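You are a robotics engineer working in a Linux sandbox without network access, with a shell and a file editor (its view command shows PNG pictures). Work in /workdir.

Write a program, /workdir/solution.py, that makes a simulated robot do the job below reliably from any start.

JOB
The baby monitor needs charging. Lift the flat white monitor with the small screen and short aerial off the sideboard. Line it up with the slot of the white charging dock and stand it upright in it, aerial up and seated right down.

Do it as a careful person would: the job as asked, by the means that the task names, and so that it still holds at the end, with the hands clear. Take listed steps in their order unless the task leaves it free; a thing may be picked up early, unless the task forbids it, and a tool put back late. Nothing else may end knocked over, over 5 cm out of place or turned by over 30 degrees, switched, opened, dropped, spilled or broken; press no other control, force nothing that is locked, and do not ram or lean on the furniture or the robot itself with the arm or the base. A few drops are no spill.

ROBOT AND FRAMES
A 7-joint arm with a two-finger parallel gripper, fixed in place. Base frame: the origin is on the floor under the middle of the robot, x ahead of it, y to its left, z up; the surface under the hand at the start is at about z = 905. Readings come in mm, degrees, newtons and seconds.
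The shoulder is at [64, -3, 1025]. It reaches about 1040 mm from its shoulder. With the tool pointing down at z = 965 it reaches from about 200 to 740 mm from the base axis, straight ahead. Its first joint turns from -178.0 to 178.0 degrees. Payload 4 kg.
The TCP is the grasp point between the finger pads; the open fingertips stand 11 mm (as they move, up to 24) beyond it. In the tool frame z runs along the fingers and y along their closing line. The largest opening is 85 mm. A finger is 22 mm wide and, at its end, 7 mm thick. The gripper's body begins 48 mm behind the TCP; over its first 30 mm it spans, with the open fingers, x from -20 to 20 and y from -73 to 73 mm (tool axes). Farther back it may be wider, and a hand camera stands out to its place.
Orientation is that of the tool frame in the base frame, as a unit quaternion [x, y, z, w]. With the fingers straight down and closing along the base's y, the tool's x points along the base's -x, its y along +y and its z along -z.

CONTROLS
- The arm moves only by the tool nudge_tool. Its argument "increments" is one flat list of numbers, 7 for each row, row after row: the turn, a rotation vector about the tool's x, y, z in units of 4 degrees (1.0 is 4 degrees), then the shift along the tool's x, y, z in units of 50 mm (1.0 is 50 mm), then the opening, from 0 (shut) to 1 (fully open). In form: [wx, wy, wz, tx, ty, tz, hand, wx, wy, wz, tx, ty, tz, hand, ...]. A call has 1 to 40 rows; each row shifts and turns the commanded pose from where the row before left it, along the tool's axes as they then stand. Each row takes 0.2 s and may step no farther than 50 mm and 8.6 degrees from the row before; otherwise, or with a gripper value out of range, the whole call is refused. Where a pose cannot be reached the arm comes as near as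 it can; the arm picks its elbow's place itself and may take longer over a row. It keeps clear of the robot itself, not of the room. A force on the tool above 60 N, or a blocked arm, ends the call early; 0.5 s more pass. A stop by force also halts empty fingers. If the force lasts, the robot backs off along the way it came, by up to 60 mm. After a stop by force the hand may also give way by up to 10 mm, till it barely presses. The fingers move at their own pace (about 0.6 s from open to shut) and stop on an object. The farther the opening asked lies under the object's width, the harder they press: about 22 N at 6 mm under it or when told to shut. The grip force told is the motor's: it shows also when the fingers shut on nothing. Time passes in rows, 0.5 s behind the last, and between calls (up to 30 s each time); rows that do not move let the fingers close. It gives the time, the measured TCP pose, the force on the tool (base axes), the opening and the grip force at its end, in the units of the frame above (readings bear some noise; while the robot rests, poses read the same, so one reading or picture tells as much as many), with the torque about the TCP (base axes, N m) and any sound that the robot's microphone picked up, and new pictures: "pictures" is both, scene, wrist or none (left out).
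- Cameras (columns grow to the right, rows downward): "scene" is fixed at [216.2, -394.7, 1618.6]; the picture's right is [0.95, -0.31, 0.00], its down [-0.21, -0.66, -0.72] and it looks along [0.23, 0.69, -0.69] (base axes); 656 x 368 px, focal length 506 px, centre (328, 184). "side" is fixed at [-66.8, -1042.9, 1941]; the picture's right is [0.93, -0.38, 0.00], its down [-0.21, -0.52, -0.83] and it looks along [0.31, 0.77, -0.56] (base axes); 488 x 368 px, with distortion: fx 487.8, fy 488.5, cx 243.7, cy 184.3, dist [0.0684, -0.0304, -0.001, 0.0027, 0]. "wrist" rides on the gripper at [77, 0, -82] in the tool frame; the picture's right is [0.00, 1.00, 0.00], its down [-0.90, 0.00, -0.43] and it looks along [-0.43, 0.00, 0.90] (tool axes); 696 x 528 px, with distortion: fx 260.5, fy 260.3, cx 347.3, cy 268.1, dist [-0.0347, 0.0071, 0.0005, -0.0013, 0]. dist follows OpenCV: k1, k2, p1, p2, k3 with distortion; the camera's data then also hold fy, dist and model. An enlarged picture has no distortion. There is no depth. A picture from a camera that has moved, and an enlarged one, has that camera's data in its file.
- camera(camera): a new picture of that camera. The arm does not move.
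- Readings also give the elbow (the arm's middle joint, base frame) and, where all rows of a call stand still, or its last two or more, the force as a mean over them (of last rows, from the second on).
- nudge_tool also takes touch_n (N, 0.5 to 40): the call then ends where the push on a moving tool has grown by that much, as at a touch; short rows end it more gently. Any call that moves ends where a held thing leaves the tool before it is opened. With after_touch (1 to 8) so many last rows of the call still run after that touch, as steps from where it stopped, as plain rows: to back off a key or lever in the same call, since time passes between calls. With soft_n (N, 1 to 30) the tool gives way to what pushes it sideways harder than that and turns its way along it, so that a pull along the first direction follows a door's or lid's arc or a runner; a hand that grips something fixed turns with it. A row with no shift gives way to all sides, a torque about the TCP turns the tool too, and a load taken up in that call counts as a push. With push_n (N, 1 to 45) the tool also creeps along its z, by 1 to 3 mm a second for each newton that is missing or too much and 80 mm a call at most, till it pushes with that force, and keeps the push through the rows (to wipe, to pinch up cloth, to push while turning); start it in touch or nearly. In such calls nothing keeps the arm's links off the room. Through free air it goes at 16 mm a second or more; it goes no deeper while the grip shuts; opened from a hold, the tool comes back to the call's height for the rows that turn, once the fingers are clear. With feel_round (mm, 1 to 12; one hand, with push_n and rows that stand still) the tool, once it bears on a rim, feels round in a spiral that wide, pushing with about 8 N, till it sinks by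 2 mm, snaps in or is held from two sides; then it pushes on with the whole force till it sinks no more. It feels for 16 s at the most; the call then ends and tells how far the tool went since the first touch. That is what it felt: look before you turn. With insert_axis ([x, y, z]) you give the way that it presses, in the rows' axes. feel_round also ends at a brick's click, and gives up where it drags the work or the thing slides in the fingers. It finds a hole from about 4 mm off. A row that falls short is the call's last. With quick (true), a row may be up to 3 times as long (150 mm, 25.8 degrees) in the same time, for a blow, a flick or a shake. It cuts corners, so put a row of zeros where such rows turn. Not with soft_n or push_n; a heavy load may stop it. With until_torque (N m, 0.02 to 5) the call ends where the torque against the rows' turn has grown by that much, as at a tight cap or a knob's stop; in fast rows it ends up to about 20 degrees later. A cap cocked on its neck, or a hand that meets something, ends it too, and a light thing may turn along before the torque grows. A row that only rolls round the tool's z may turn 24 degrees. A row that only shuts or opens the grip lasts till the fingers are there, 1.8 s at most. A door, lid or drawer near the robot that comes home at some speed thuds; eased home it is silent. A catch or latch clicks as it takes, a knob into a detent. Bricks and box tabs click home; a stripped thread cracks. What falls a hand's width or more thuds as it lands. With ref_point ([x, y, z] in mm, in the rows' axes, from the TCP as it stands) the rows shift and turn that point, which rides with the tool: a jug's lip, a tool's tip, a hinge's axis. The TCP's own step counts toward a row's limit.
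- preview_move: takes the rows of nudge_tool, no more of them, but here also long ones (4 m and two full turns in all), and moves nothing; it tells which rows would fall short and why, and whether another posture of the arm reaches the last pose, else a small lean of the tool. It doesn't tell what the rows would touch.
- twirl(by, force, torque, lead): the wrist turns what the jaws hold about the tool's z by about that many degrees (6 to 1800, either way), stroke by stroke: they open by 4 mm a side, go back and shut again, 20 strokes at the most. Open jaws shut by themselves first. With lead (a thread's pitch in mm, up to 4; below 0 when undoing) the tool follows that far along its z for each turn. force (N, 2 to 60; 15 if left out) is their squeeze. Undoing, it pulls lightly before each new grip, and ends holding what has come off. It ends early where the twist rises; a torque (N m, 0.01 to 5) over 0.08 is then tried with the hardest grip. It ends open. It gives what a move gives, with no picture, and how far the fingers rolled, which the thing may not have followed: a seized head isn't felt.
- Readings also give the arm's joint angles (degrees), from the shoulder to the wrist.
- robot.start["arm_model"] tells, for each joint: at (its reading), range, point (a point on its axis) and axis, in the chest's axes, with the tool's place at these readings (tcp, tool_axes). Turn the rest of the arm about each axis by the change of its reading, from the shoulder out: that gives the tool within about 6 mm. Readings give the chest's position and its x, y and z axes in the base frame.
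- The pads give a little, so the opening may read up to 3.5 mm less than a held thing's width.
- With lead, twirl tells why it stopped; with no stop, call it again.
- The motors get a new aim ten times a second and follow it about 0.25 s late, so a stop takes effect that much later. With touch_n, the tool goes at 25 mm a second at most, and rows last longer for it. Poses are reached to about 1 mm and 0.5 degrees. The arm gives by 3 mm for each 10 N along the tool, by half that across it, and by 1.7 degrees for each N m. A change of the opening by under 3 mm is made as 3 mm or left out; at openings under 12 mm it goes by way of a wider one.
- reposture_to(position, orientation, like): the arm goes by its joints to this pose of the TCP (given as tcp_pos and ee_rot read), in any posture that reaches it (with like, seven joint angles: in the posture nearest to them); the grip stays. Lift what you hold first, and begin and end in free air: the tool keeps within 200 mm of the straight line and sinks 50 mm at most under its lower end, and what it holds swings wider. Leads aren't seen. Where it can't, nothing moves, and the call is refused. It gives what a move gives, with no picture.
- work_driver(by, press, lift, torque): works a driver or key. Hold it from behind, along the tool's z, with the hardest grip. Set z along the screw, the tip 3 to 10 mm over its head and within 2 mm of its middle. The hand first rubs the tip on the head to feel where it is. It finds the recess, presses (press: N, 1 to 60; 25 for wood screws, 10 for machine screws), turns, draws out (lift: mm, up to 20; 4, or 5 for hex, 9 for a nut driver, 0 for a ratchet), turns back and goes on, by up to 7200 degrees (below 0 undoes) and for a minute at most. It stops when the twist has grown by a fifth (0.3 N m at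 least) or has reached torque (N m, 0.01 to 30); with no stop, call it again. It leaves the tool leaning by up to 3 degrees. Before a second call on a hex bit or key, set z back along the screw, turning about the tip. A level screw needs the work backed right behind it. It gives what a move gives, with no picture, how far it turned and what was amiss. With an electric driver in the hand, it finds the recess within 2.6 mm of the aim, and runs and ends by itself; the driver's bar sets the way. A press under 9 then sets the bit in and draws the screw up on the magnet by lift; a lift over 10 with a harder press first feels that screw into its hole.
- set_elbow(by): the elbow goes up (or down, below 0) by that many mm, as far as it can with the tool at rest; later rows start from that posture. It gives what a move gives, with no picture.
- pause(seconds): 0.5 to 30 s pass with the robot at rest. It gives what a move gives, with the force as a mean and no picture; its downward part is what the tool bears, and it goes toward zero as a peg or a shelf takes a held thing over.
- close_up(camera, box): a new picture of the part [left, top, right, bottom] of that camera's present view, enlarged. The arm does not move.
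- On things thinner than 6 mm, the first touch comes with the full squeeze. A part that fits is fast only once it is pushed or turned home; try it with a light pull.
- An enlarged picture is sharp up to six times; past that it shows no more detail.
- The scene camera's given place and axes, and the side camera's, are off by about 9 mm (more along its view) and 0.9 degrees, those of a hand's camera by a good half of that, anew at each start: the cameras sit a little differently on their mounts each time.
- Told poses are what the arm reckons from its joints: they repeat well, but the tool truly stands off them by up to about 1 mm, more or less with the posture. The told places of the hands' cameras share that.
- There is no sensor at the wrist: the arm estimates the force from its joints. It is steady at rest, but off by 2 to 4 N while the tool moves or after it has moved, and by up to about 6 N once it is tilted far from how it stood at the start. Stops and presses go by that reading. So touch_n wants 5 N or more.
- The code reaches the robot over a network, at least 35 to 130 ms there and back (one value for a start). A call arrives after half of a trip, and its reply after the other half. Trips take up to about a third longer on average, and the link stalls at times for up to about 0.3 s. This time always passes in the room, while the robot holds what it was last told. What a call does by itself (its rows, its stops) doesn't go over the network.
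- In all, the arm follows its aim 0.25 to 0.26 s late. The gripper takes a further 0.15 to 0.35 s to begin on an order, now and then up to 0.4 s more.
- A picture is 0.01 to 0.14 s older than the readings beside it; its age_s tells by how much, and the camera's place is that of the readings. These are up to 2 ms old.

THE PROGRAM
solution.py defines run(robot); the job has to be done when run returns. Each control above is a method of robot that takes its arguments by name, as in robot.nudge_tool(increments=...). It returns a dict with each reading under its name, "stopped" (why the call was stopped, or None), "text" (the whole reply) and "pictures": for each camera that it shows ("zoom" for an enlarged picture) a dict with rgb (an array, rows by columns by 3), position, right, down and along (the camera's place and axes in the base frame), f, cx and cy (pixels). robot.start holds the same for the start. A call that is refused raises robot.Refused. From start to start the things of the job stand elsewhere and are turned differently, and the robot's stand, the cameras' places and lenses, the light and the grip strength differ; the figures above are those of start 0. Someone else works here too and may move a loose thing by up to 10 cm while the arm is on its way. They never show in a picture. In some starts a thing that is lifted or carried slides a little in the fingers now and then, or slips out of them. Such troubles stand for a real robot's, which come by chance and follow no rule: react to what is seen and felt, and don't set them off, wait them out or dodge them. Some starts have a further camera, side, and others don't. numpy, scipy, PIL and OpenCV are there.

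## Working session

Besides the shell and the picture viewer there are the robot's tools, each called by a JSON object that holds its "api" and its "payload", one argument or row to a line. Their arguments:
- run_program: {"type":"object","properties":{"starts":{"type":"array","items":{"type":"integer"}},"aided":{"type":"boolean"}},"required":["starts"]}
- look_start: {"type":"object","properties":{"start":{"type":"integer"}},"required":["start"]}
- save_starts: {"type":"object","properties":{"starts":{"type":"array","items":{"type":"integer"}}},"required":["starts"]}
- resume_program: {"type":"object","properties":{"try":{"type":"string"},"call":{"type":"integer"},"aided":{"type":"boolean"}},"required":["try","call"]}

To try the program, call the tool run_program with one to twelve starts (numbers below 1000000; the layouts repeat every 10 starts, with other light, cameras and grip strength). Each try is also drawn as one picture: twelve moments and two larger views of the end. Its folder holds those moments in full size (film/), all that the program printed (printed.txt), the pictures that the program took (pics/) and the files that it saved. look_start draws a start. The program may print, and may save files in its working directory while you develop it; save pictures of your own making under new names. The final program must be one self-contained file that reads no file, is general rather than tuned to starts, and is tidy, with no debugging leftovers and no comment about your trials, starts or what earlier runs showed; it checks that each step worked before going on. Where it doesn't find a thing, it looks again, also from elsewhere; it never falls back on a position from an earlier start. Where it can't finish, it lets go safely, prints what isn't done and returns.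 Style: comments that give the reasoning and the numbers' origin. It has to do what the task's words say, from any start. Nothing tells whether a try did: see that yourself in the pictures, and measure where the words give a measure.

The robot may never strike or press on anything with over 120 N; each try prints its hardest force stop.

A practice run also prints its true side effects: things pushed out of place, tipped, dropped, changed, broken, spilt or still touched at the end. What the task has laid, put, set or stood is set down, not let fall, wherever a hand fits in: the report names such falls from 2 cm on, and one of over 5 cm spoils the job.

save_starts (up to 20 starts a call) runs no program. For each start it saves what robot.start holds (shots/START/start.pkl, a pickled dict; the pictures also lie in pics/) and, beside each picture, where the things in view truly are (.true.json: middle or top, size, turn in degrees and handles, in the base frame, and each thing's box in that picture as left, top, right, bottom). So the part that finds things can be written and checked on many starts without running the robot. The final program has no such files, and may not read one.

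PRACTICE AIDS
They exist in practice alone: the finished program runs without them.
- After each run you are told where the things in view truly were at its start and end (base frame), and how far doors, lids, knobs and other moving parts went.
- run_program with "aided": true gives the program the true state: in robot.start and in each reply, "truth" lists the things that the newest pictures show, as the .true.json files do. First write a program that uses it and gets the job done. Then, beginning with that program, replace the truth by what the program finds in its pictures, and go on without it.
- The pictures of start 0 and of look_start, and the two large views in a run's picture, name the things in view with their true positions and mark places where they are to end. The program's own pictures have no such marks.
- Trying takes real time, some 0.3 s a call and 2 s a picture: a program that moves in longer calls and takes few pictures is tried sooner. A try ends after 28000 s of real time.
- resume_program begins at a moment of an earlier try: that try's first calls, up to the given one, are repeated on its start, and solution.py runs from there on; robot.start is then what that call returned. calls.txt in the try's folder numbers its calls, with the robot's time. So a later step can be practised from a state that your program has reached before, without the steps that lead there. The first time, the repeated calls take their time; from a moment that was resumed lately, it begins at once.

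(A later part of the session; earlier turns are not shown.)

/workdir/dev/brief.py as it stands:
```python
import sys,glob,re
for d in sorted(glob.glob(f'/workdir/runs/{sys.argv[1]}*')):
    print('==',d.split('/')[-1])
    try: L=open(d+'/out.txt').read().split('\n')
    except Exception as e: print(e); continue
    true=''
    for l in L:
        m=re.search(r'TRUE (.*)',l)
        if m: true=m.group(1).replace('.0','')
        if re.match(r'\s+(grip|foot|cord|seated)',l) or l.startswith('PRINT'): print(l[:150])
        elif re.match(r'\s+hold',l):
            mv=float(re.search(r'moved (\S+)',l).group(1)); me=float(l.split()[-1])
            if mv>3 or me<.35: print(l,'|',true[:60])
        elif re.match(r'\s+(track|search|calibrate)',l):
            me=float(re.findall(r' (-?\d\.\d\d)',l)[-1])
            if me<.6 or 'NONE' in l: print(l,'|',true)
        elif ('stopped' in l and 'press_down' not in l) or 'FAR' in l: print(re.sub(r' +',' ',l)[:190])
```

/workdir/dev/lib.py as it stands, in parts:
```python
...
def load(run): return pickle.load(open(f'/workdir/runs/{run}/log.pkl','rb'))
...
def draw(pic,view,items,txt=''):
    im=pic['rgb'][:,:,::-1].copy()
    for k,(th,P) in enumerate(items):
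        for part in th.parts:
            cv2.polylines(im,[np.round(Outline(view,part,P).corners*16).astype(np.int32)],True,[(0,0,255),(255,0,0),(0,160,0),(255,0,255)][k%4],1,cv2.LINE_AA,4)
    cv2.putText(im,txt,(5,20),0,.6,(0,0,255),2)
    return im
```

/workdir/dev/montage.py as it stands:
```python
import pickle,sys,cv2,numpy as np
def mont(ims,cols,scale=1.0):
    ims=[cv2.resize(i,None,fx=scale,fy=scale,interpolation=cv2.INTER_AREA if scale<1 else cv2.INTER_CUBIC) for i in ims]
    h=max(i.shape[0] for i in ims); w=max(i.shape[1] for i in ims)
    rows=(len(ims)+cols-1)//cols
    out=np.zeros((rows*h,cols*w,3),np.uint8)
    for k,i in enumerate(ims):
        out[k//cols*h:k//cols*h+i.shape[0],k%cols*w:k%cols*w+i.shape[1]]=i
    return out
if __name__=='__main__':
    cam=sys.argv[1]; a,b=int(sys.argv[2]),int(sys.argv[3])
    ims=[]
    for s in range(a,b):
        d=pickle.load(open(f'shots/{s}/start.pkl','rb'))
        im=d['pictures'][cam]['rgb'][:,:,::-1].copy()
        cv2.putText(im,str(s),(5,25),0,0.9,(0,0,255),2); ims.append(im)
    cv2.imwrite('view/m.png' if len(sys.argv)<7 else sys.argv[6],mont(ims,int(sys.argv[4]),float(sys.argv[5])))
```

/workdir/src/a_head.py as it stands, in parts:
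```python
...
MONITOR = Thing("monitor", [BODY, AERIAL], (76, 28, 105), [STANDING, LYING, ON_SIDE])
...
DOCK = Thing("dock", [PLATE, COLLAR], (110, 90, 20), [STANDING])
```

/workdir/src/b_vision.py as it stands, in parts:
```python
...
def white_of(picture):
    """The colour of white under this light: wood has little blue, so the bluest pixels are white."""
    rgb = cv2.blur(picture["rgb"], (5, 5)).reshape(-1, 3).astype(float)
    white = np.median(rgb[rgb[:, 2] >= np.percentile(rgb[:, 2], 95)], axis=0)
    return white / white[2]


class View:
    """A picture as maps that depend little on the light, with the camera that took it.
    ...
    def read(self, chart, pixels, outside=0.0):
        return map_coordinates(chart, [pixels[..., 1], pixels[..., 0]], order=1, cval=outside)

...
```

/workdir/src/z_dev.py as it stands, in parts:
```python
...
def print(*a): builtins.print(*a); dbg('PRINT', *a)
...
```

```bash
cd /workdir; cut -c1-230 runs/013_start1/out.txt
```

```text
  1 survey/overviews/go_up_to          t=2.5 n=1 p=[347.4 285.7 279.9] F=[-0.7, 0.7, 0.6] w=85.1 q=[ 44  13  -2  66   0 101 135]   
  2 survey/overviews/go_up_to          t=5.3 n=0 p=[449.8 -15.2 320.2] F=[0.1, 1.0, -0.5] w=85.1 q=[  9  -2  11  78   0  86 140]   
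  3 survey/overviews                   camera TRUE m [659.0, -134.0, 972.0] yaw -61.0 tilt 0 foot 0.0 d [571.0, 127.0, 920.0] 38.0
  4 survey/search/enlarge              close_up TRUE m [659.0, -134.0, 972.0] yaw -61.0 tilt 0 foot 0.0 d [571.0, 127.0, 920.0] 38.0
      search monitor [ 657.  -127.5    9.2] yaw -61.2 tilt 0.0  0.95
  5 survey/search/enlarge              close_up TRUE m [659.0, -134.0, 972.0] yaw -61.0 tilt 0 foot 0.0 d [571.0, 127.0, 920.0] 38.0
      search dock [566.7 133.4  10.8] yaw 38.7 tilt 0.0  0.94
  6 calibrate/view_closely/travel      t=10.8 n=7 p=[584.1 123.5 172.5] F=[-0.8, 0.2, 0.2] w=85.1 q=[ 15  32   4  57  -2  91 138]   
  7 calibrate/view_closely             camera TRUE m [659.0, -134.0, 972.0] yaw -61.0 tilt 0 foot 0.0 d [571.0, 127.0, 920.0] 38.0
  8 calibrate/enlarge                  close_up TRUE m [659.0, -134.0, 972.0] yaw -61.0 tilt 0 foot 0.0 d [571.0, 127.0, 920.0] 38.0
  9 calibrate/view_closely/travel      t=15.1 n=13 p=[558.7 113.9 171.6] F=[-0.8, 0.4, -0.3] w=85.1 q=[ 25  29  23  64 -11  89  56]   
 10 calibrate/view_closely             camera TRUE m [659.0, -134.0, 972.0] yaw -61.0 tilt 0 foot 0.0 d [571.0, 127.0, 920.0] 38.0
 11 calibrate/enlarge                  close_up TRUE m [659.0, -134.0, 972.0] yaw -61.0 tilt 0 foot 0.0 d [571.0, 127.0, 920.0] 38.0
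      calibrate dock [571.2 126.5   0. ] yaw 38.6 tilt 0.0  0.94 [-0.2 -0.6 12. ] [ 0.1 -0.6 -0.3]
      cord None
 12 travel                             t=18.3 n=9 p=[ 645.2 -108.4  173.3] F=[0.0, 0.9, -0.4] w=85.1 q=[  3  34  16  56   3  82 126]   
 13 pick/track                         camera TRUE m [659.0, -134.0, 972.0] yaw -61.0 tilt 0 foot 0.0 d [571.0, 127.0, 920.0] 38.0
      track monitor [ 659.1 -133.3    0. ] yaw -61.2 tilt 0.0  0.73
 14 pick                               t=19.4 n=2 p=[ 650.3 -116.7  137.2] F=[0.6, -0.1, -0.7] w=85.1 q=[  4  35  17  61   2  75 128]   
 15 pick/track                         camera TRUE m [659.0, -134.0, 972.0] yaw -61.0 tilt 0 foot 0.0 d [571.0, 127.0, 920.0] 38.0
      track monitor [ 658.8 -133.7    0. ] yaw -61.6 tilt 0.0  0.52
 16 pick                               t=20.3 n=1 p=[ 650.5 -118.3  130.6] F=[-0.4, 1.1, -0.7] w=85.1 q=[  3  35  17  62   2  75 128]   
 17 pick                               t=23.2 n=12 p=[ 656.7 -131.4   76.8] F=[-1.2, -0.4, 0.6] w=85.1 q=[  2  38  16  66   2  67 128]   
 18 pick/track                         camera TRUE m [659.0, -134.0, 972.0] yaw -61.0 tilt 0 foot 0.0 d [571.0, 127.0, 920.0] 38.0
      track monitor [ 659.  -133.8    0. ] yaw -61.2 tilt 0.0  0.38
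 19 pick/set_fingers                   t=25.6 n=2 p=[ 656.7 -131.    77.2] F=[-1.5, -0.8, 0.6] w=28.1 q=[  2  38  16  67   2  67 128]   
      grip 28 [-3.  0. 77.] [ 0.3  0.  -1. ] [-1.   0.  -0.3]
 20 carry/move_held                    t=27.2 n=5 p=[ 657.7 -131.4  127.6] F=[0.2, 0.7, -1.6] w=28.1 q=[  1  37  16  60   2  75 129]   
 21 carry/check_hold                   camera TRUE m [659.0, -135.0, 1022.0] yaw -61.0 tilt 0 foot 50.0 d [571.0, 127.0, 920.0] 38.0
      hold [-3.  0. 77.] [ 0.3  0.  -1. ] moved 0.0 merit 0.41
 22 carry/move_held                    t=33.0 n=24 p=[570.1   5.1 126.5] F=[-0.2, 0.8, 0.7] w=28.1 q=[22 30 22 72  5 80 88]   
 23 carry/check_hold                   camera TRUE m [571.0, -19.0, 973.0] yaw -88.0 tilt 0 foot 0.0 d [571.0, 127.0, 920.0] 38.0
      hold [-23.2   0.  130.2] [ 0.2  0.  -1. ] moved 57.4 merit 0.53
PRINT The monitor has slid in the fingers; allowing for it.
PRINT The hold on the monitor has become too slight.
 24 put_down/move_held                 t=35.2 n=14 p=[586.3  13.9 179.7] F=[-1.8, 0.6, -0.7] w=17.6 q=[21 32 21 59  4 91 89] stopped in row 8: the held thing left the tool; the commande  
 25 withdraw/set_fingers               t=36.6 n=2 p=[586.6  13.9 179.6] F=[-1.7, 0.7, -0.5] w=43.2 q=[21 32 21 59  4 91 89]   
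 26 locate/view_closely/travel         t=38.6 n=3 p=[586.4 -29.2 233.1] F=[-1.2, 0.3, 0.1] w=85.1 q=[  4  32  18  47  -9 102  99]   
 27 locate/view_closely                camera TRUE m [646.0, 64.0, 924.0] yaw 11.0 tilt 86 foot 0.0 d [571.0, 127.0, 920.0] 38.0
      search monitor [586.6 -10.6  49.8] yaw -88.9 tilt 0.6 NONE 0.52
 28 locate/view_closely/travel         t=43.5 n=14 p=[550.5  18.3 224.1] F=[-1.4, -0.2, -0.2] w=85.1 q=[35 22 39 70 -1 85  1]   
 29 locate/view_closely                camera TRUE m [646.0, 64.0, 924.0] yaw 11.0 tilt 86 foot 0.0 d [571.0, 127.0, 920.0] 38.0
 30 locate/search/enlarge              close_up TRUE m [646.0, 64.0, 924.0] yaw 11.0 tilt 86 foot 0.0 d [571.0, 127.0, 920.0] 38.0
 31 locate/search/enlarge              close_up TRUE m [646.0, 64.0, 924.0] yaw 11.0 tilt 86 foot 0.0 d [571.0, 127.0, 920.0] 38.0
      search monitor [ 259.4 -514.2   45.7] yaw 129.8 tilt 91.1  0.51
 32 track                              camera TRUE m [646.0, 64.0, 924.0] yaw 11.0 tilt 86 foot 0.0 d [571.0, 127.0, 920.0] 38.0
      track dock [570.  125.7   0. ] yaw 38.5 tilt 0.0  0.72
      seated False [-641.7 -307.    45.7] yaw 91.3 tilt 91.1
 33 travel                             t=51.2 n=20 p=[ 213.1 -554.5  174.6] F=[-1.0, 0.0, -1.0] w=85.1 q=[-60  42  41  45 -27 101 128]   
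 34 pick/track                         camera TRUE m [646.0, 64.0, 924.0] yaw 11.0 tilt 86 foot 0.0 d [571.0, 127.0, 920.0] 38.0
PRINT The monitor is no longer where it was.
 35 locate/view_closely/travel         t=53.2 n=2 p=[ 201.7 -558.5  172.7] F=[-1.0, 0.3, 0.3] w=85.1 q=[-60  42  43  46 -27 100 120]   
 36 locate/view_closely                camera TRUE m [646.0, 64.0, 924.0] yaw 11.0 tilt 86 foot 0.0 d [571.0, 127.0, 920.0] 38.0
      search monitor [ 259.4 -514.2   45.7] yaw 129.8 tilt 91.1 NONE 0.55
 37 locate/view_closely/travel         t=58.0 n=13 p=[ 209.2 -530.2  175.7] F=[0.1, 0.1, 0.1] w=85.1 q=[-49  42  64  54 -38 102  36]   
 38 locate/view_closely                camera TRUE m [646.0, 64.0, 924.0] yaw 11.0 tilt 86 foot 0.0 d [571.0, 127.0, 920.0] 38.0
 39 locate/search/enlarge              close_up TRUE m [646.0, 64.0, 924.0] yaw 11.0 tilt 86 foot 0.0 d [571.0, 127.0, 920.0] 38.0
 40 locate/search/enlarge              close_up TRUE m [646.0, 64.0, 924.0] yaw 11.0 tilt 86 foot 0.0 d [571.0, 127.0, 920.0] 38.0
      search monitor [ 259.4 -514.2   45.7] yaw 129.8 tilt 91.1 NONE 0.01
 41 locate/view_closely/travel         t=63.2 n=13 p=[ 236.2 -538.1  174.2] F=[-0.8, 0.7, 0.0] w=85.1 q=[-46  49  79  50 -51 108 -52]   
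 42 locate/view_closely                camera TRUE m [646.0, 64.0, 924.0] yaw 11.0 tilt 86 foot 0.0 d [571.0, 127.0, 920.0] 38.0
      search monitor [ 259.4 -514.2   45.7] yaw 129.8 tilt 91.1 NONE 0.46
 43 locate/overviews/go_up_to          t=66.1 n=5 p=[ 180.  -411.6  280.5] F=[-0.8, 0.5, -1.5] w=85.1 q=[-32  28  81  63 -30 110 -49]   
 44 locate/overviews/go_up_to          t=71.0 n=0 p=[ 202.8 -401.9  319.7] F=[-1.7, 0.5, -0.6] w=85.1 q=[ -68    4    6   73   -4   86 -130]   
 45 locate/overviews                   camera TRUE m [646.0, 64.0, 924.0] yaw 11.0 tilt 86 foot 0.0 d [571.0, 127.0, 920.0] 38.0
 46 locate/search/enlarge              close_up TRUE m [646.0, 64.0, 924.0] yaw 11.0 tilt 86 foot 0.0 d [571.0, 127.0, 920.0] 38.0
 47 locate/search/enlarge              close_up TRUE m [646.0, 64.0, 924.0] yaw 11.0 tilt 86 foot 0.0 d [571.0, 127.0, 920.0] 38.0
 48 locate/search/enlarge              close_up TRUE m [646.0, 64.0, 924.0] yaw 11.0 tilt 86 foot 0.0 d [571.0, 127.0, 920.0] 38.0
      search monitor [ 259.4 -514.2   45.7] yaw 129.8 tilt 91.1 NONE 0.37
 49 locate/overviews/go_up_to          t=73.8 n=1 p=[ 202.7 -402.   319.6] F=[-1.7, 0.5, -0.5] w=85.1 q=[ -68    4    6   73   -4   86 -130]   
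 50 locate/overviews/go_up_to          t=88.5 n=0 p=[ 202.7 -402.2  319.8] F=[0.0, 0.3, -0.1] w=85.1 q=[-72   4   1  73  -3  86 149]   
 51 locate/overviews                   camera TRUE m [646.0, 64.0, 924.0] yaw 11.0 tilt 86 foot 0.0 d [571.0, 127.0, 920.0] 38.0
 52 locate/search/enlarge              close_up TRUE m [646.0, 64.0, 924.0] yaw 11.0 tilt 86 foot 0.0 d [571.0, 127.0, 920.0] 38.0
 53 locate/search/enlarge              close_up TRUE m [646.0, 64.0, 924.0] yaw 11.0 tilt 86 foot 0.0 d [571.0, 127.0, 920.0] 38.0
 54 locate/search/enlarge              close_up TRUE m [646.0, 64.0, 924.0] yaw 11.0 tilt 86 foot 0.0 d [571.0, 127.0, 920.0] 38.0
      search monitor [ 259.4 -514.2   45.7] yaw 129.8 tilt 91.1 NONE 0.36
 55 locate/overviews/go_up_to          t=91.2 n=1 p=[ 202.8 -402.1  319.9] F=[0.1, 0.3, -0.1] w=85.1 q=[-72   4   1  73  -3  86 149]   
 56 locate/overviews/go_up_to          t=94.0 n=0 p=[-141.5 -426.8  319.9] F=[-0.9, 0.2, 0.4] w=85.1 q=[-118   10    0   65   -3   87  149]   
 57 locate/overviews                   camera TRUE m [646.0, 64.0, 924.0] yaw 11.0 tilt 86 foot 0.0 d [571.0, 127.0, 920.0] 38.0
 58 locate/search/enlarge              close_up TRUE m [646.0, 64.0, 924.0] yaw 11.0 tilt 86 foot 0.0 d [571.0, 127.0, 920.0] 38.0
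 59 locate/search/enlarge              close_up TRUE m [646.0, 64.0, 924.0] yaw 11.0 tilt 86 foot 0.0 d [571.0, 127.0, 920.0] 38.0
 60 locate/search/enlarge              close_up TRUE m [646.0, 64.0, 924.0] yaw 11.0 tilt 86 foot 0.0 d [571.0, 127.0, 920.0] 38.0
      search monitor [ 259.4 -514.2   45.7] yaw 129.8 tilt 91.1 NONE 0.37
 61 locate/overviews/go_up_to          t=96.6 n=1 p=[-140.8 -427.3  319.9] F=[-0.8, 0.2, 0.3] w=85.1 q=[-118   10    0   65   -3   87  149]   
 62 locate/overviews/go_up_to          t=101.5 n=0 p=[ 427.5 -140.2  320.2] F=[-1.9, -0.4, -0.2] w=85.1 q=[-47   0 -25  77  -1  86 144]   
 63 locate/overviews                   camera TRUE m [646.0, 64.0, 924.0] yaw 11.0 tilt 86 foot 0.0 d [571.0, 127.0, 920.0] 38.0
 64 locate/search/enlarge              close_up TRUE m [646.0, 64.0, 924.0] yaw 11.0 tilt 86 foot 0.0 d [571.0, 127.0, 920.0] 38.0
      search monitor [655.1  -0.7  14. ] yaw 11.1 tilt 90.0  0.99
 65 track                              camera TRUE m [646.0, 64.0, 924.0] yaw 11.0 tilt 86 foot 0.0 d [571.0, 127.0, 920.0] 38.0
      track dock [569.7 125.7   0. ] yaw 38.5 tilt 0.0  0.99
      seated False [ -11.8 -152.1   14. ] yaw -27.4 tilt 90.0
 66 travel                             t=106.7 n=11 p=[626.7 137.6 176.4] F=[-0.3, 0.5, -0.1] w=85.1 q=[ 17  46 -27  40  43 106  72]   
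 67 pick/track                         camera TRUE m [646.0, 64.0, 924.0] yaw 11.0 tilt 86 foot 0.0 d [571.0, 127.0, 920.0] 38.0
      track monitor [659.4  -4.2  14. ] yaw 10.9 tilt 90.0  0.46
 68 pick                               t=108.7 n=6 p=[642.6  88.1  75.8] F=[-1.2, 0.3, -0.2] w=85.1 q=[  9  47 -29  58  44  90  66]   
 69 pick/track                         camera TRUE m [646.0, 64.0, 924.0] yaw 11.0 tilt 86 foot 0.0 d [571.0, 127.0, 920.0] 38.0
PRINT The monitor is no longer where it was.
 70 withdraw                           t=111.0 n=8 p=[634.  133.2 173.8] F=[-1.6, 0.3, -0.4] w=85.1 q=[ 17  47 -27  39  44 106  72]   
 71 locate/view_closely/travel         t=112.3 n=4 p=[634.5  65.8 175.8] F=[-1.8, -0.2, -0.7] w=85.1 q=[ -2  37 -36  55  36  91  93]   
 72 locate/view_closely                camera TRUE m [646.0, 64.0, 924.0] yaw 11.0 tilt 86 foot 0.0 d [571.0, 127.0, 920.0] 38.0
 73 locate/search/enlarge              close_up TRUE m [646.0, 64.0, 924.0] yaw 11.0 tilt 86 foot 0.0 d [571.0, 127.0, 920.0] 38.0
      search monitor [658.4  -0.5  14. ] yaw 11.3 tilt 90.0  1.00
 74 track                              camera TRUE m [646.0, 64.0, 924.0] yaw 11.0 tilt 86 foot 0.0 d [571.0, 127.0, 920.0] 38.0
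      track dock [570.9 125.5   0. ] yaw 38.5 tilt 0.0  1.00
      seated False [  -9.8 -153.    14. ] yaw -27.1 tilt 90.0
 75 travel                             t=120.6 n=29 p=[647.8  57.6 172. ] F=[-1.5, -0.5, -0.7] w=85.1 q=[  4  42  -4  39   3  99 -85]   
 76 pick/track                         camera TRUE m [646.0, 64.0, 924.0] yaw 11.0 tilt 86 foot 0.0 d [571.0, 127.0, 920.0] 38.0
      track monitor [659.2  -2.5  14. ] yaw 10.7 tilt 90.0  0.58
 77 pick                               t=122.3 n=5 p=[647.1  56.8  78.2] F=[-1.1, 0.7, -1.2] w=85.1 q=[  4  42  -4  57   2  82 -86]   
 78 pick/track                         camera TRUE m [646.0, 64.0, 924.0] yaw 11.0 tilt 86 foot 0.0 d [571.0, 127.0, 920.0] 38.0
      track monitor [658.9  -1.8  14. ] yaw 10.2 tilt 90.0  0.64
 79 pick                               t=123.1 n=1 p=[649.6  57.   73.3] F=[-0.7, 0.4, 0.2] w=85.1 q=[  4  42  -3  57   2  81 -87]   
 80 pick                               t=126.1 n=12 p=[647.8  58.   15.6] F=[-1.9, 0.1, -0.9] w=85.1 q=[  4  44  -3  64   2  72 -87]   
 81 pick/track                         camera TRUE m [646.0, 64.0, 924.0] yaw 11.0 tilt 86 foot 0.0 d [571.0, 127.0, 920.0] 38.0
      track monitor [657.9  -1.1  14. ] yaw 8.8 tilt 90.0  0.53
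 82 pick/set_fingers                   t=128.1 n=2 p=[647.5  57.8  16.3] F=[-0.9, 0.1, -0.4] w=76.0 q=[  4  44  -3  64   2  72 -87]   
      grip 76 [ 0. -3. 60.] [0. 1. 0.] [-0.  0. -1.]
 83 carry/move_held                    t=129.6 n=5 p=[649.4  58.6  67.5] F=[-0.4, 0.7, -2.4] w=76.0 q=[  5  42  -2  58   2  80 -88]   
 84 carry/check_hold                   camera TRUE m [648.0, 65.0, 974.0] yaw 9.0 tilt 89 foot 54.0 d [571.0, 127.0, 920.0] 38.0
      hold [-0.   0.3 60.9] [ 0.  1. -0.] moved 4.6 merit 0.73
PRINT As it is now held, the monitor cannot be brought to its place.
 85 put_down/press_down/move_held      t=135.0 n=25 p=[649.   58.5  18.7] F=[-1.3, 0.5, -0.9] w=76.0 q=[  4  44  -4  63   3  73 -89] stopped in row 19: the force on the tool changed by as much   
      foot 4.2
 86 put_down/let_go/set_fingers        t=136.2 n=2 p=[649.   58.5  18.8] F=[-1.5, 0.8, -0.4] w=84.8 q=[  4  44  -4  63   3  73 -89]   
 87 put_down/let_go                    t=139.0 n=11 p=[649.   58.8 171.2] F=[0.0, -0.2, -1.0] w=84.8 q=[  5  42  -2  39   2  99 -88]   
 88 locate/view_closely/travel         t=141.4 n=8 p=[603.4 151.7 194.2] F=[0.4, 0.2, -0.2] w=84.8 q=[  39   32   14   62   22   84 -149]   
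 89 locate/view_closely                camera TRUE m [648.0, 65.0, 923.0] yaw 9.0 tilt 90 foot 0.0 d [571.0, 127.0, 920.0] 38.0
 90 locate/search/enlarge              close_up TRUE m [648.0, 65.0, 923.0] yaw 9.0 tilt 90 foot 0.0 d [571.0, 127.0, 920.0] 38.0
      search monitor [658.4  -1.5  19.3] yaw 8.9 tilt 90.4  1.00
 91 track                              camera TRUE m [648.0, 65.0, 923.0] yaw 9.0 tilt 90 foot 0.0 d [571.0, 127.0, 920.0] 38.0
      track dock [570.7 125.2   0. ] yaw 38.4 tilt 0.0  0.90
      seated False [  -9.9 -153.8   19.3] yaw -29.5 tilt 90.4
 92 overviews/go_up_to                 t=144.6 n=5 p=[436.5 110.4 279.7] F=[0.6, 0.7, 0.3] w=84.8 q=[  50    8   13   80   28   93 -156]   
 93 overviews/go_up_to                 t=147.5 n=0 p=[450.1  -0.9 320.2] F=[-0.1, 0.2, -1.7] w=84.8 q=[   1   -2    2   78    0   86 -140]   
 94 overviews                          camera TRUE m [648.0, 65.0, 923.0] yaw 9.0 tilt 90 foot 0.0 d [571.0, 127.0, 920.0] 38.0
 95 overviews/go_up_to                 t=148.5 n=1 p=[450.1  -0.8 320. ] F=[-0.2, 0.1, -1.7] w=84.8 q=[   1   -2    2   78    0   86 -140]   
 96 overviews/go_up_to                 t=163.3 n=0 p=[450.   -1.6 319.8] F=[-0.7, 1.2, -0.7] w=84.8 q=[  6  -2   6  78   0  86 140]   
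 97 overviews                          camera TRUE m [648.0, 65.0, 923.0] yaw 9.0 tilt 90 foot 0.0 d [571.0, 127.0, 920.0] 38.0
PRINT The monitor is not in its dock: there is no way to take the monitor where it is
```

```bash
cd /workdir; python3 dev/brief.py 013 | grep -v "^$" | awk '/== 013_start4/{skip=1} /== 013_start5/{skip=0} /== 013_start1/{skip=1} /== 013_start3/{skip=0} !skip' | cut -c1-200
```

```text
== 013_start0
      cord None
      grip 28 [-3.  0. 77.] [ 0.  0. -1.] [-1.  0. -0.]
      hold [ -5.9  -0.  118.5] [ 0. -0. -1.] moved 43.0 merit 0.48 | m [575, 16, 984] yaw -53 tilt 0 foot 11 d [535, 162, 920] -7
PRINT The monitor has slid in the fingers; allowing for it.
PRINT The hold on the monitor has become too slight.
      foot -1.6
      seated False [119.9  29.7   0. ] yaw 13.6 tilt 0.0
      grip 28 [-3.  0. 77.] [ 0.  0. -1.] [-1.  0. -0.]
      hold [-10.6   0.   74.3] [ 0.1 -0.  -1. ] moved 13.6 merit 0.36 | m [600, 53, 1022] yaw -61 tilt 1 foot 49 d [535, 162, 920] -
PRINT The monitor has slid in the fingers; allowing for it.
      hold [-10.6  -0.   74.3] [ 0.1 -0.  -1. ] moved 0.0 merit 0.28 | m [599, 56, 1020] yaw -74 tilt 6 foot 43 d [535, 162, 920] -
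      hold [-10.6  -0.   74.3] [ 0.1 -0.  -1. ] moved 0.0 merit 0.27 | m [598, 57, 1019] yaw -74 tilt 6 foot 43 d [535, 162, 920] -
      foot 19.8
      foot 19.0
      search monitor [531.9 176.   17.9] yaw -73.7 tilt 2.6  0.40 | m [535, 163, 984] yaw -73 tilt 0 foot 12 d [535, 162, 920] -73
      seated False [-14.5   0.5  17.9] yaw -0.1 tilt 2.6
      track monitor [535.6 168.9  17.9] yaw -74.1 tilt 2.6  0.22 | m [535, 163, 984] yaw -73 tilt 0 foot 12 d [535, 162, 920] -73
      grip 28 [-3.  0. 77.] [ 0.  0. -1.] [-1.  0. -0.]
PRINT The monitor cannot be made out in the fingers.
      foot 5.3
      seated False [-84.5 -81.6   0. ] yaw 12.2 tilt 0.0
      track monitor [431.7 219.1   0. ] yaw -62.1 tilt 0.0  0.55 | m [431, 218, 972] yaw -61 tilt 0 foot 0 d [535, 162, 920] -73
      grip 28 [-3.  0. 77.] [ 0.  0. -1.] [-1.  0. -0.]
      hold [-3.  0. 77.] [ 0. -0. -1.] moved 0.0 merit 0.30 | m [426, 223, 1021] yaw -73 tilt 0 foot 49 d [535, 162, 920] 
      foot 12.5
      seated True [ 0.3 -0.9 11.9] yaw -0.3 tilt 0.3
PRINT The monitor stands in its dock, seated right down.
== 013_start3
      cord None
      grip 28 [-3.  0. 77.] [ 0.3  0.  -1. ] [-1.   0.  -0.3]
      hold [-4.9  0.  78.6] [ 0.2 -0.  -1. ] moved 3.3 merit 0.51 | m [523, 5, 1022] yaw -168 tilt 0 foot 50 d [642, 232, 920] 3
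 24 carry/move_held t=33.5 n=20 p=[563.2 79. 132.6] F=[-0.1, -2.3, 1.0] w=0.0 q=[ 1 26 2 75 -15 77 -90] stopped in row 13: the held thing left the tool; the command 
PRINT The monitor slipped out of the fingers.
      seated False [-160.1  -72.3    0. ] yaw 49.0 tilt 0.0
      track monitor [561.8  72.5   0. ] yaw 87.6 tilt 0.0  0.57 | m [562, 75, 972] yaw 88 tilt 0 foot 0 d [642, 232, 920] 39
PRINT The fingers did not close on the monitor as planned.
      track dock [641.2 232.7   0. ] yaw 39.2 tilt 0.0  0.52 | m [561, 75, 972] yaw 88 tilt 0 foot 0 d [642, 232, 920] 39
      seated False [-162.2  -72.6    0. ] yaw 48.6 tilt 0.0
      track monitor [560.9  72.4   0. ] yaw 88.0 tilt 0.0  0.58 | m [561, 75, 972] yaw 88 tilt 0 foot 0 d [642, 232, 920] 39
      track monitor [564.4  72.1   0. ] yaw 81.5 tilt 0.0  0.49 | m [561, 75, 972] yaw 88 tilt 0 foot 0 d [642, 232, 920] 39
PRINT The fingers did not close on the monitor as planned.
      track dock [641.4 232.    0. ] yaw 39.2 tilt 0.0  0.50 | m [561, 75, 972] yaw 88 tilt 0 foot 0 d [642, 232, 920] 39
      seated False [-161.9  -72.5    0. ] yaw 49.0 tilt 0.0
      track monitor [561.4  72.9   0. ] yaw 87.5 tilt 0.0  0.57 | m [561, 75, 972] yaw 88 tilt 0 foot 0 d [642, 232, 920] 39
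PRINT The fingers did not close on the monitor as planned.
      track dock [641.4 232.3   0. ] yaw 39.2 tilt 0.0  0.52 | m [562, 75, 972] yaw 88 tilt 0 foot 0 d [642, 232, 920] 39
      seated False [-161.6  -72.8    0. ] yaw 49.1 tilt 0.0
PRINT The fingers did not close on the monitor as planned.
      seated False [-160.1  -71.2    0. ] yaw 49.2 tilt 0.0
      track monitor [561.8  72.4   0. ] yaw 88.0 tilt 0.0  0.58 | m [562, 75, 972] yaw 88 tilt 0 foot 0 d [642, 232, 920] 39
      track monitor [558.6  72.6   0. ] yaw 93.8 tilt 0.0  0.49 | m [562, 75, 972] yaw 88 tilt 0 foot 0 d [642, 232, 920] 39
PRINT The fingers did not close on the monitor as planned.
      track dock [641.3 232.1   0. ] yaw 39.2 tilt 0.0  0.52 | m [562, 75, 972] yaw 88 tilt 0 foot 0 d [642, 232, 920] 39
      seated False [-161.5  -72.8    0. ] yaw 49.0 tilt 0.0
      track monitor [561.7  72.8   0. ] yaw 88.5 tilt 0.0  0.57 | m [562, 75, 972] yaw 88 tilt 0 foot 0 d [642, 232, 920] 39
PRINT The fingers did not close on the monitor as planned.
      track dock [641. 232.   0.] yaw 39.3 tilt 0.0  0.52 | m [562, 75, 972] yaw 88 tilt 0 foot 0 d [642, 232, 920] 39
      seated False [-161.   -72.8    0. ] yaw 48.8 tilt 0.0
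      grip 28 [-3.  0. 77.] [ 0.3  0.  -1. ] [-1.   0.  -0.3]
      hold [ -3.8   0.1 121.8] [ 0.3 -0.  -1. ] moved 45.2 merit 0.71 | m [563, 75, 979] yaw 87 tilt 0 foot 7 d [642, 232, 920] 39
PRINT The monitor has slid in the fingers; allowing for it.
PRINT The hold on the monitor has become too slight.
      foot -1.1
      seated False [-115.9  -43.3    0. ] yaw 51.6 tilt 0.0
      track monitor [579.9 122.6   0. ] yaw 87.8 tilt 0.0  0.58 | m [578, 125, 972] yaw 90 tilt 0 foot 0 d [642, 232, 920] 39
      grip 28 [-3.  0. 77.] [ 0.3  0.  -1. ] [-1.   0.  -0.3]
      foot 12.5
      search monitor [641.7 230.1  12.5] yaw 38.7 tilt 0.3 NONE 0.41 | m [645, 233, 984] yaw 39 tilt 0 foot 12 d [642, 232, 920] 39
      seated True [ 3.9 -1.8 10.9] yaw -0.0 tilt 0.3
PRINT The monitor stands in its dock, seated right down.
== 013_start5
      cord None
      grip 28 [-3.  0. 77.] [ 0.  0. -1.] [-1.  0. -0.]
      foot 12.2
      seated True [ 0.3 -0.1 12. ] yaw -0.7 tilt 0.2
PRINT The monitor stands in its dock, seated right down.
== 013_start6
      cord None
      track monitor [ 679.8 -265.1    0. ] yaw 127.9 tilt 0.0  0.51 | m [680, -265, 972] yaw 127 tilt 0 foot 0 d [589, 152, 920] 98
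      track monitor [ 680.  -265.5    0. ] yaw 127.6 tilt 0.0  0.39 | m [680, -265, 972] yaw 127 tilt 0 foot 0 d [589, 152, 920] 98
      grip 76 [ 0.  6. 72.] [-0.  -0.8 -0.6] [ 0.   0.6 -0.8]
PRINT As it is now held, the monitor cannot be brought to its place.
      foot 0.2
      seated False [-123.8   16.1    0. ] yaw 21.4 tilt 0.0
      grip 28 [-3.  0. 77.] [ 0.  0. -1.] [-1.  0. -0.]
      foot 12.4
      track dock [588.9 153.    0. ] yaw 98.7 tilt 0.0  0.54 | m [590, 152, 985] yaw 98 tilt 0 foot 12 d [589, 152, 920] 98
      seated True [-1.  -0.2 11.9] yaw -0.0 tilt 0.6
PRINT The monitor stands in its dock, seated right down.
== 013_start7
      cord None
      grip 28 [-3.  0. 77.] [ 0.  0. -1.] [-1.  0. -0.]
      foot 11.8
      search monitor [583.4 127.4  27.9] yaw 69.4 tilt 22.0  0.33 | m [624, 118, 984] yaw 73 tilt 0 foot 12 d [623, 116, 920] 73
      seated False [-0.4 40.9 27.9] yaw -3.6 tilt 22.0
PRINT The monitor is no longer where it was.
      search monitor [583.4 127.4  27.9] yaw 69.4 tilt 22.0 NONE 0.30 | m [624, 118, 984] yaw 73 tilt 0 foot 12 d [623, 116, 920] 73
      search monitor [613.8 146.9  13. ] yaw 71.9 tilt 19.8  0.34 | m [624, 118, 984] yaw 73 tilt 0 foot 12 d [623, 116, 920] 73
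      seated False [27.8 18.7 13. ] yaw -1.0 tilt 19.8
PRINT The monitor is no longer where it was.
      search monitor [613.8 146.9  13. ] yaw 71.9 tilt 19.8 NONE 0.77 | m [624, 118, 984] yaw 73 tilt 0 foot 12 d [623, 116, 920] 73
      search monitor [613.8 146.9  13. ] yaw 71.9 tilt 19.8 NONE 0.38 | m [624, 118, 984] yaw 73 tilt 0 foot 12 d [623, 116, 920] 73
      seated True [ 1.9 -0.6 11.7] yaw -0.5 tilt 0.3
PRINT The monitor stands in its dock, seated right down.
== 013_start8
      cord None
      track monitor [ 700.7 -179.8    0. ] yaw -152.7 tilt 0.0  0.56 | m [701, -180, 972] yaw -153 tilt 0 foot 0 d [538, 163, 920] 173
      grip 76 [ 0.  0. 93.] [ 0.   0.3 -0.9] [-0.  -0.9 -0.3]
      foot 12.1
      seated True [ 0.2 -0.6 11.4] yaw -0.2 tilt 0.4
PRINT The monitor stands in its dock, seated right down.
== 013_start9
      cord 34.0
PRINT The cord lies across the slot; moving it aside.
      cord 38.0
      grip 28 [-3.  0. 77.] [ 0.  0. -1.] [-1.  0. -0.]
      hold [-3.6  0.  61.6] [ 0.1 -0.  -1. ] moved 20.5 merit 0.44 | m [470, 324, 1023] yaw -42 tilt 0 foot 50 d [306, 525, 920] 
PRINT The monitor has slid in the fingers; allowing for it.
      hold [ -9.   -0.  112.4] [ 0.1  0.  -1. ] moved 52.2 merit 0.64 | m [421, 429, 973] yaw -174 tilt 0 foot 0 d [306, 525, 920] 1
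PRINT The monitor has slid in the fingers; allowing for it.
PRINT The hold on the monitor has become too slight.
 41 put_down/move_held t=64.6 n=8 p=[431.1 430.2 163.1] F=[-1.4, 0.8, 0.7] w=0.0 q=[ 60 42 34 44 -25 102 -31] stopped in row 6: the held thing left the tool; the commande 
      seated False [-156.6    2.3    0. ] yaw 43.3 tilt 0.0
      grip 28 [-3.  0. 77.] [ 0.  0. -1.] [-1.  0. -0.]
      foot 29.6
      foot 12.3
      seated True [-4.7 -1.3 12.3] yaw -0.2 tilt 0.2
PRINT The monitor stands in its dock, seated right down.
```

```bash
cd /workdir; cat > dev/show.py <<'EOF'
# usage: out cols scale run:idx ...  draws believed places (before the call) on the picture
exec(open('/workdir/dev/lib.py').read())
ims=[]
for a in sys.argv[4:]:
    run,i=a.split(':'); log=load(run); r=log[int(i)]
    pic=r['pictures'].get('wrist') or r['pictures']['zoom']
    v=View(pic,r['white'] if r['white'] is not None else white_of(pic),r['mount'])
    items=[(th,r['places'][th.name]) for th in (MONITOR,DOCK) if th.name in r['places']]
    try: ims.append(draw(pic,v,items,f"{run} {i} {r['tag'][-22:]}"))
    except Exception as e: print(e); ims.append(draw(pic,v,[],f"{run} {i} {r['tag'][-22:]}"))
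cv2.imwrite(sys.argv[1],mont(ims,int(sys.argv[2]),float(sys.argv[3])))
EOF
python3 dev/show.py view/a.png 3 0.9 013_start4:13 013_start4:15 013_start1:23 013_start1:27 013_start1:29 013_start1:69
```

```text
(no output)
```

View /workdir/view/a.png

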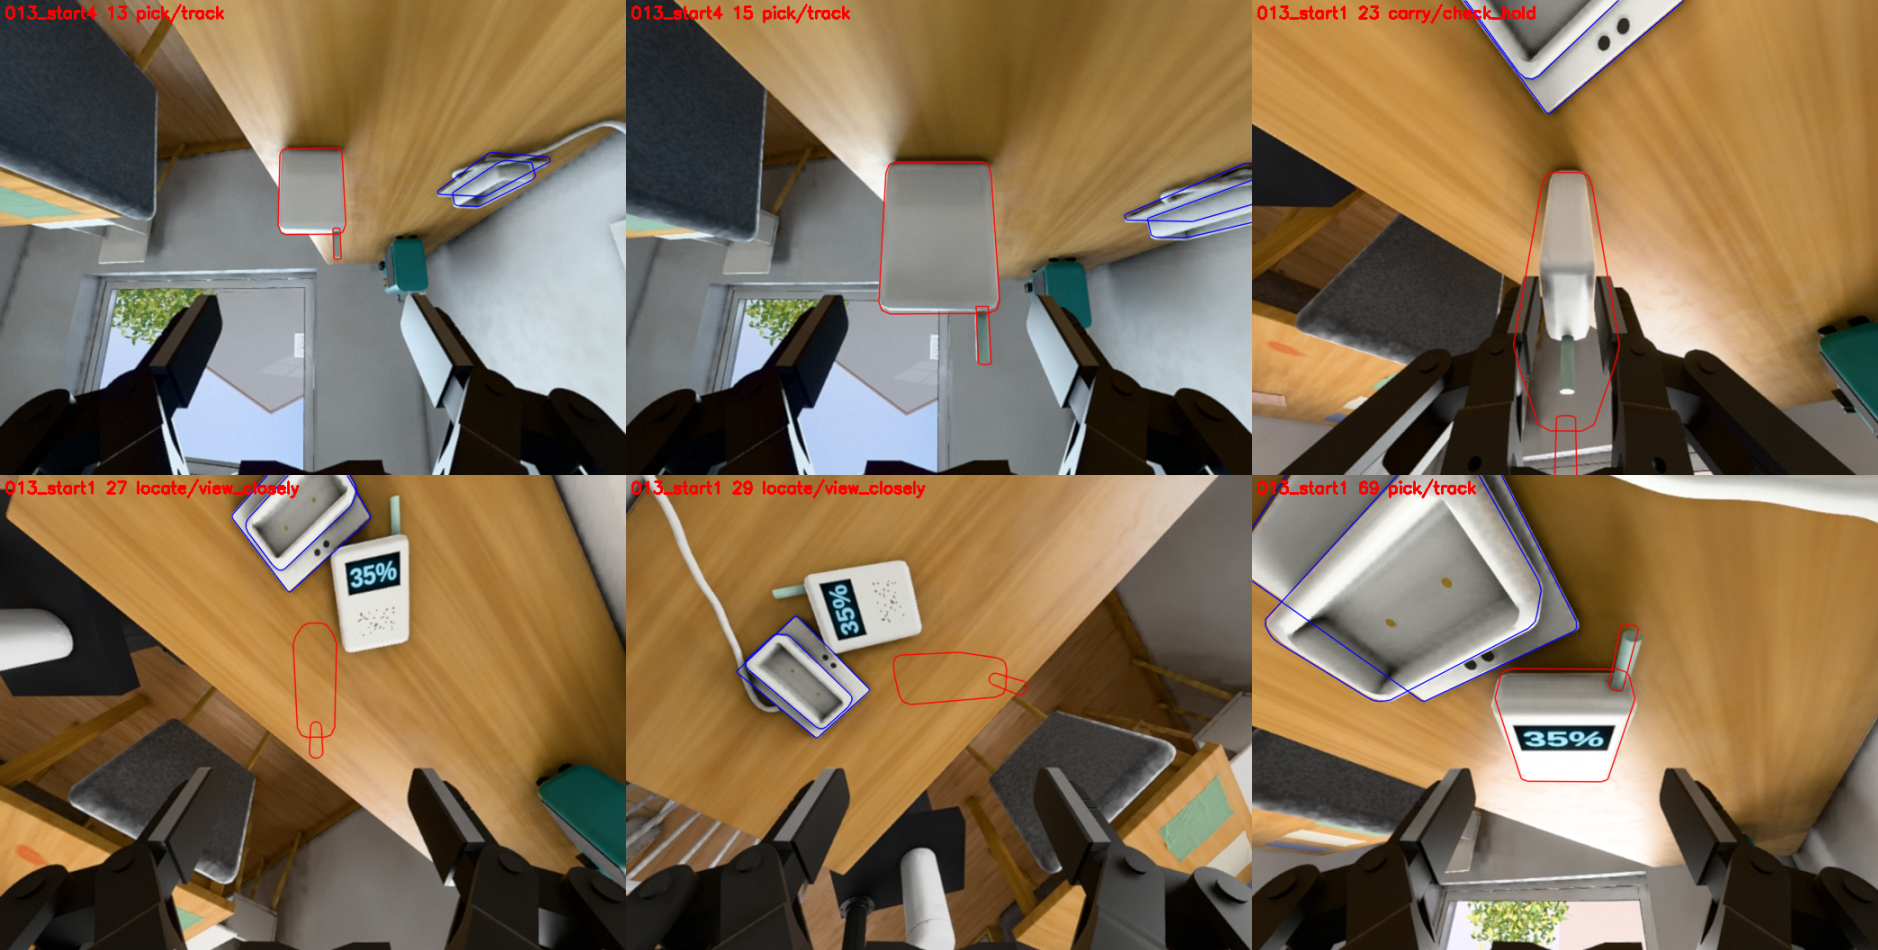

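```bash
cd /workdir; for s in 0 9 7; do echo == $s; grep -n -A1 -E "check_hold|locate/view_closely +camera" runs/013_start$s/out.txt | cut -c1-170 | grep -v "^--" | sed 's/^[0-9]*[:-]//' | sed 's/  */ /g'; done; grep -E "pick/set_fingers" runs/013_start3/out.txt | cut -c1-170
```

```text
== 0
 21 carry/check_hold camera TRUE m [575.0, 16.0, 984.0] yaw -53.0 tilt 0 foot 11.0 d [535.0, 162.0, 920.0] -73.0
 hold [ -5.9 -0. 118.5] [ 0. -0. -1.] moved 43.0 merit 0.48
 27 locate/view_closely camera TRUE m [598.0, 54.0, 972.0] yaw -60.0 tilt 0 foot 0.0 d [535.0, 162.0, 920.0] -73.0
 28 locate/search/enlarge close_up TRUE m [598.0, 54.0, 972.0] yaw -60.0 tilt 0 foot 0.0 d [535.0, 162.0, 920.0] -73.0
 39 carry/check_hold camera TRUE m [600.0, 53.0, 1022.0] yaw -61.0 tilt 1 foot 49.0 d [535.0, 162.0, 920.0] -73.0
 hold [-10.6 0. 74.3] [ 0.1 -0. -1. ] moved 13.6 merit 0.36
 41 carry/check_hold camera TRUE m [599.0, 56.0, 1020.0] yaw -74.0 tilt 6 foot 43.0 d [535.0, 162.0, 920.0] -73.0
 hold [-10.6 -0. 74.3] [ 0.1 -0. -1. ] moved 0.0 merit 0.28
 43 carry/check_hold camera TRUE m [598.0, 57.0, 1019.0] yaw -74.0 tilt 6 foot 43.0 d [535.0, 162.0, 920.0] -73.0
 hold [-10.6 -0. 74.3] [ 0.1 -0. -1. ] moved 0.0 merit 0.27
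 52 locate/view_closely camera TRUE m [535.0, 163.0, 984.0] yaw -73.0 tilt 0 foot 12.0 d [535.0, 162.0, 920.0] -73.0
 53 locate/search/enlarge close_up TRUE m [535.0, 163.0, 984.0] yaw -73.0 tilt 0 foot 12.0 d [535.0, 162.0, 920.0] -73.0
 65 carry/check_hold camera TRUE m [534.0, 162.0, 1018.0] yaw -74.0 tilt 2 foot 45.0 d [535.0, 162.0, 920.0] -73.0
PRINT The monitor cannot be made out in the fingers.
 71 locate/view_closely camera TRUE m [431.0, 218.0, 972.0] yaw -61.0 tilt 0 foot 0.0 d [535.0, 162.0, 920.0] -73.0
 72 locate/search/enlarge close_up TRUE m [431.0, 218.0, 972.0] yaw -61.0 tilt 0 foot 0.0 d [535.0, 162.0, 920.0] -73.0
 83 carry/check_hold camera TRUE m [431.0, 218.0, 1022.0] yaw -62.0 tilt 1 foot 50.0 d [535.0, 162.0, 920.0] -73.0
 hold [-3. 0. 77.] [ 0. -0. -1.] moved 0.0 merit 0.41
 85 carry/check_hold camera TRUE m [426.0, 223.0, 1021.0] yaw -73.0 tilt 0 foot 49.0 d [535.0, 162.0, 920.0] -73.0
 hold [-3. 0. 77.] [ 0. -0. -1.] moved 0.0 merit 0.30
 93 locate/view_closely camera TRUE m [535.0, 162.0, 984.0] yaw -73.0 tilt 0 foot 12.0 d [535.0, 162.0, 920.0] -73.0
 94 locate/search/enlarge close_up TRUE m [535.0, 162.0, 984.0] yaw -73.0 tilt 0 foot 12.0 d [535.0, 162.0, 920.0] -73.0
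== 9
 25 clear_slot/locate/view_closely camera TRUE m [470.0, 324.0, 972.0] yaw -42.0 tilt 0 foot 0.0 d [306.0, 525.0, 920.0] 144.0
 26 clear_slot/locate/search/enlarge close_up TRUE m [470.0, 324.0, 972.0] yaw -42.0 tilt 0 foot 0.0 d [306.0, 525.0, 920.0] 144.0
 36 carry/check_hold camera TRUE m [470.0, 324.0, 1023.0] yaw -42.0 tilt 0 foot 50.0 d [306.0, 525.0, 920.0] 144.0
 hold [-3.6 0. 61.6] [ 0.1 -0. -1. ] moved 20.5 merit 0.44
 38 carry/check_hold camera TRUE m [449.0, 374.0, 1002.0] yaw -105.0 tilt 0 foot 30.0 d [306.0, 525.0, 920.0] 144.0
 hold [-3.6 0. 61.6] [ 0.1 -0. -1. ] moved 0.0 merit 0.38
 40 carry/check_hold camera TRUE m [421.0, 429.0, 973.0] yaw -174.0 tilt 0 foot 0.0 d [306.0, 525.0, 920.0] 144.0
 hold [ -9. -0. 112.4] [ 0.1 0. -1. ] moved 52.2 merit 0.64
 44 locate/view_closely camera TRUE m [431.0, 431.0, 972.0] yaw -173.0 tilt 0 foot 0.0 d [306.0, 525.0, 920.0] 144.0
 45 locate/search/enlarge close_up TRUE m [431.0, 431.0, 972.0] yaw -173.0 tilt 0 foot 0.0 d [306.0, 525.0, 920.0] 144.0
 56 carry/check_hold camera TRUE m [431.0, 430.0, 1022.0] yaw -173.0 tilt 0 foot 49.0 d [306.0, 525.0, 920.0] 144.0
 hold [-3. 0. 77.] [ 0. 0. -1.] moved 0.0 merit 0.51
 58 carry/check_hold camera TRUE m [414.0, 464.0, 1022.0] yaw 143.0 tilt 0 foot 50.0 d [306.0, 525.0, 920.0] 144.0
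 hold [-3. 0. 77.] [ 0. -0. -1.] moved 0.0 merit 0.59
 67 locate/view_closely camera TRUE m [308.0, 524.0, 984.0] yaw 144.0 tilt 0 foot 12.0 d [304.0, 526.0, 920.0] 144.0
 68 locate/search/enlarge close_up TRUE m [308.0, 524.0, 984.0] yaw 144.0 tilt 0 foot 12.0 d [304.0, 526.0, 920.0] 144.0
== 7
 21 carry/check_hold camera TRUE m [581.0, -42.0, 1023.0] yaw -6.0 tilt 1 foot 50.0 d [623.0, 116.0, 920.0] 73.0
 hold [-3. -0. 77.] [ 0. 0. -1.] moved 0.0 merit 0.61
 23 carry/check_hold camera TRUE m [590.0, -36.0, 1023.0] yaw -68.0 tilt 1 foot 50.0 d [623.0, 116.0, 920.0] 73.0
 hold [-3. 0. 77.] [ 0. 0. -1.] moved 0.0 merit 0.40
 25 carry/check_hold camera TRUE m [598.0, -27.0, 1024.0] yaw -136.0 tilt 1 foot 51.0 d [623.0, 116.0, 920.0] 73.0
 hold [-3. 0. 77.] [ 0. 0. -1.] moved 0.0 merit 0.43
 27 carry/check_hold camera TRUE m [609.0, -18.0, 1023.0] yaw 155.0 tilt 1 foot 49.0 d [623.0, 116.0, 920.0] 73.0
 hold [-3. 0. 77.] [ 0. 0. -1.] moved 0.0 merit 0.45
 29 carry/check_hold camera TRUE m [621.0, -10.0, 1022.0] yaw 87.0 tilt 1 foot 49.0 d [623.0, 116.0, 920.0] 73.0
 hold [-3. 0. 77.] [ 0. 0. -1.] moved 0.0 merit 0.48
 31 carry/check_hold camera TRUE m [623.0, -8.0, 1024.0] yaw 73.0 tilt 1 foot 51.0 d [623.0, 116.0, 920.0] 73.0
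 hold [-3. -0. 77.] [ 0. 0. -1.] moved 0.0 merit 0.45
 40 locate/view_closely camera TRUE m [624.0, 118.0, 984.0] yaw 73.0 tilt 0 foot 12.0 d [623.0, 116.0, 920.0] 73.0
 41 locate/search/enlarge close_up TRUE m [624.0, 118.0, 984.0] yaw 73.0 tilt 0 foot 12.0 d [623.0, 116.0, 920.0] 73.0
 48 locate/view_closely camera TRUE m [624.0, 118.0, 984.0] yaw 73.0 tilt 0 foot 12.0 d [623.0, 116.0, 920.0] 73.0
 search monitor [583.4 127.4 27.9] yaw 69.4 tilt 22.0 NONE 0.30
 50 locate/view_closely camera TRUE m [624.0, 118.0, 984.0] yaw 73.0 tilt 0 foot 12.0 d [623.0, 116.0, 920.0] 73.0
 51 locate/search/enlarge close_up TRUE m [624.0, 118.0, 984.0] yaw 73.0 tilt 0 foot 12.0 d [623.0, 116.0, 920.0] 73.0
 58 locate/view_closely camera TRUE m [624.0, 118.0, 984.0] yaw 73.0 tilt 0 foot 12.0 d [623.0, 116.0, 920.0] 73.0
 search monitor [613.8 146.9 13. ] yaw 71.9 tilt 19.8 NONE 0.77
 60 locate/view_closely camera TRUE m [624.0, 118.0, 984.0] yaw 73.0 tilt 0 foot 12.0 d [623.0, 116.0, 920.0] 73.0
 search monitor [613.8 146.9 13. ] yaw 71.9 tilt 19.8 NONE 0.38
 62 locate/view_closely camera TRUE m [624.0, 118.0, 984.0] yaw 73.0 tilt 0 foot 12.0 d [623.0, 116.0, 920.0] 73.0
 63 locate/search/enlarge close_up TRUE m [624.0, 118.0, 984.0] yaw 73.0 tilt 0 foot 12.0 d [623.0, 116.0, 920.0] 73.0
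 19 pick/set_fingers                   t=23.4 n=2 p=[531.2   4.8  76.8] F=[-0.6, 1.9, 2.5] w=28.0 q=[ -8  37 -19  70  12  90   2]   
 37 pick/set_fingers                   t=47.6 n=2 p=[560.6  69.4  77.4] F=[0.8, -0.6, 2.4] w=31.6 q=[-10  31  -1  84 -31  72 -71]   
 51 pick/set_fingers                   t=66.5 n=2 p=[560.7  69.5  76.9] F=[-1.2, -0.9, -0.1] w=33.6 q=[-20  36  -5  85 -42  76 -59]   
 65 pick/set_fingers                   t=83.8 n=2 p=[561.8  70.4  76.8] F=[-1.7, 0.5, 2.5] w=32.0 q=[-10  31  -1  84 -31  72 -70]   
 79 pick/set_fingers                   t=108.5 n=2 p=[561.   72.4  76. ] F=[-2.4, -0.3, 1.9] w=35.2 q=[-24  37 -13  85 -38  73 117]   
 93 pick/set_fingers                   t=130.0 n=2 p=[561.6  69.2  78. ] F=[0.9, 0.5, 2.1] w=32.8 q=[ -4  37  22  86 -54  86 -51]   
107 pick/set_fingers                   t=147.0 n=2 p=[562.   69.1  77.9] F=[-0.5, -1.1, 3.0] w=31.2 q=[  6  32  25  85 -43  78 -61]   
121 pick/set_fingers                   t=164.3 n=2 p=[563.  68.  77.] F=[-0.5, 0.8, 2.2] w=28.0 q=[ 16  31  28  82 -30  74 -74]   
139 pick/set_fingers                   t=190.7 n=2 p=[578.9 118.7  77.5] F=[0.2, -1.2, 2.0] w=28.0 q=[ 20  33  27  77 -31  76 -77]   
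```

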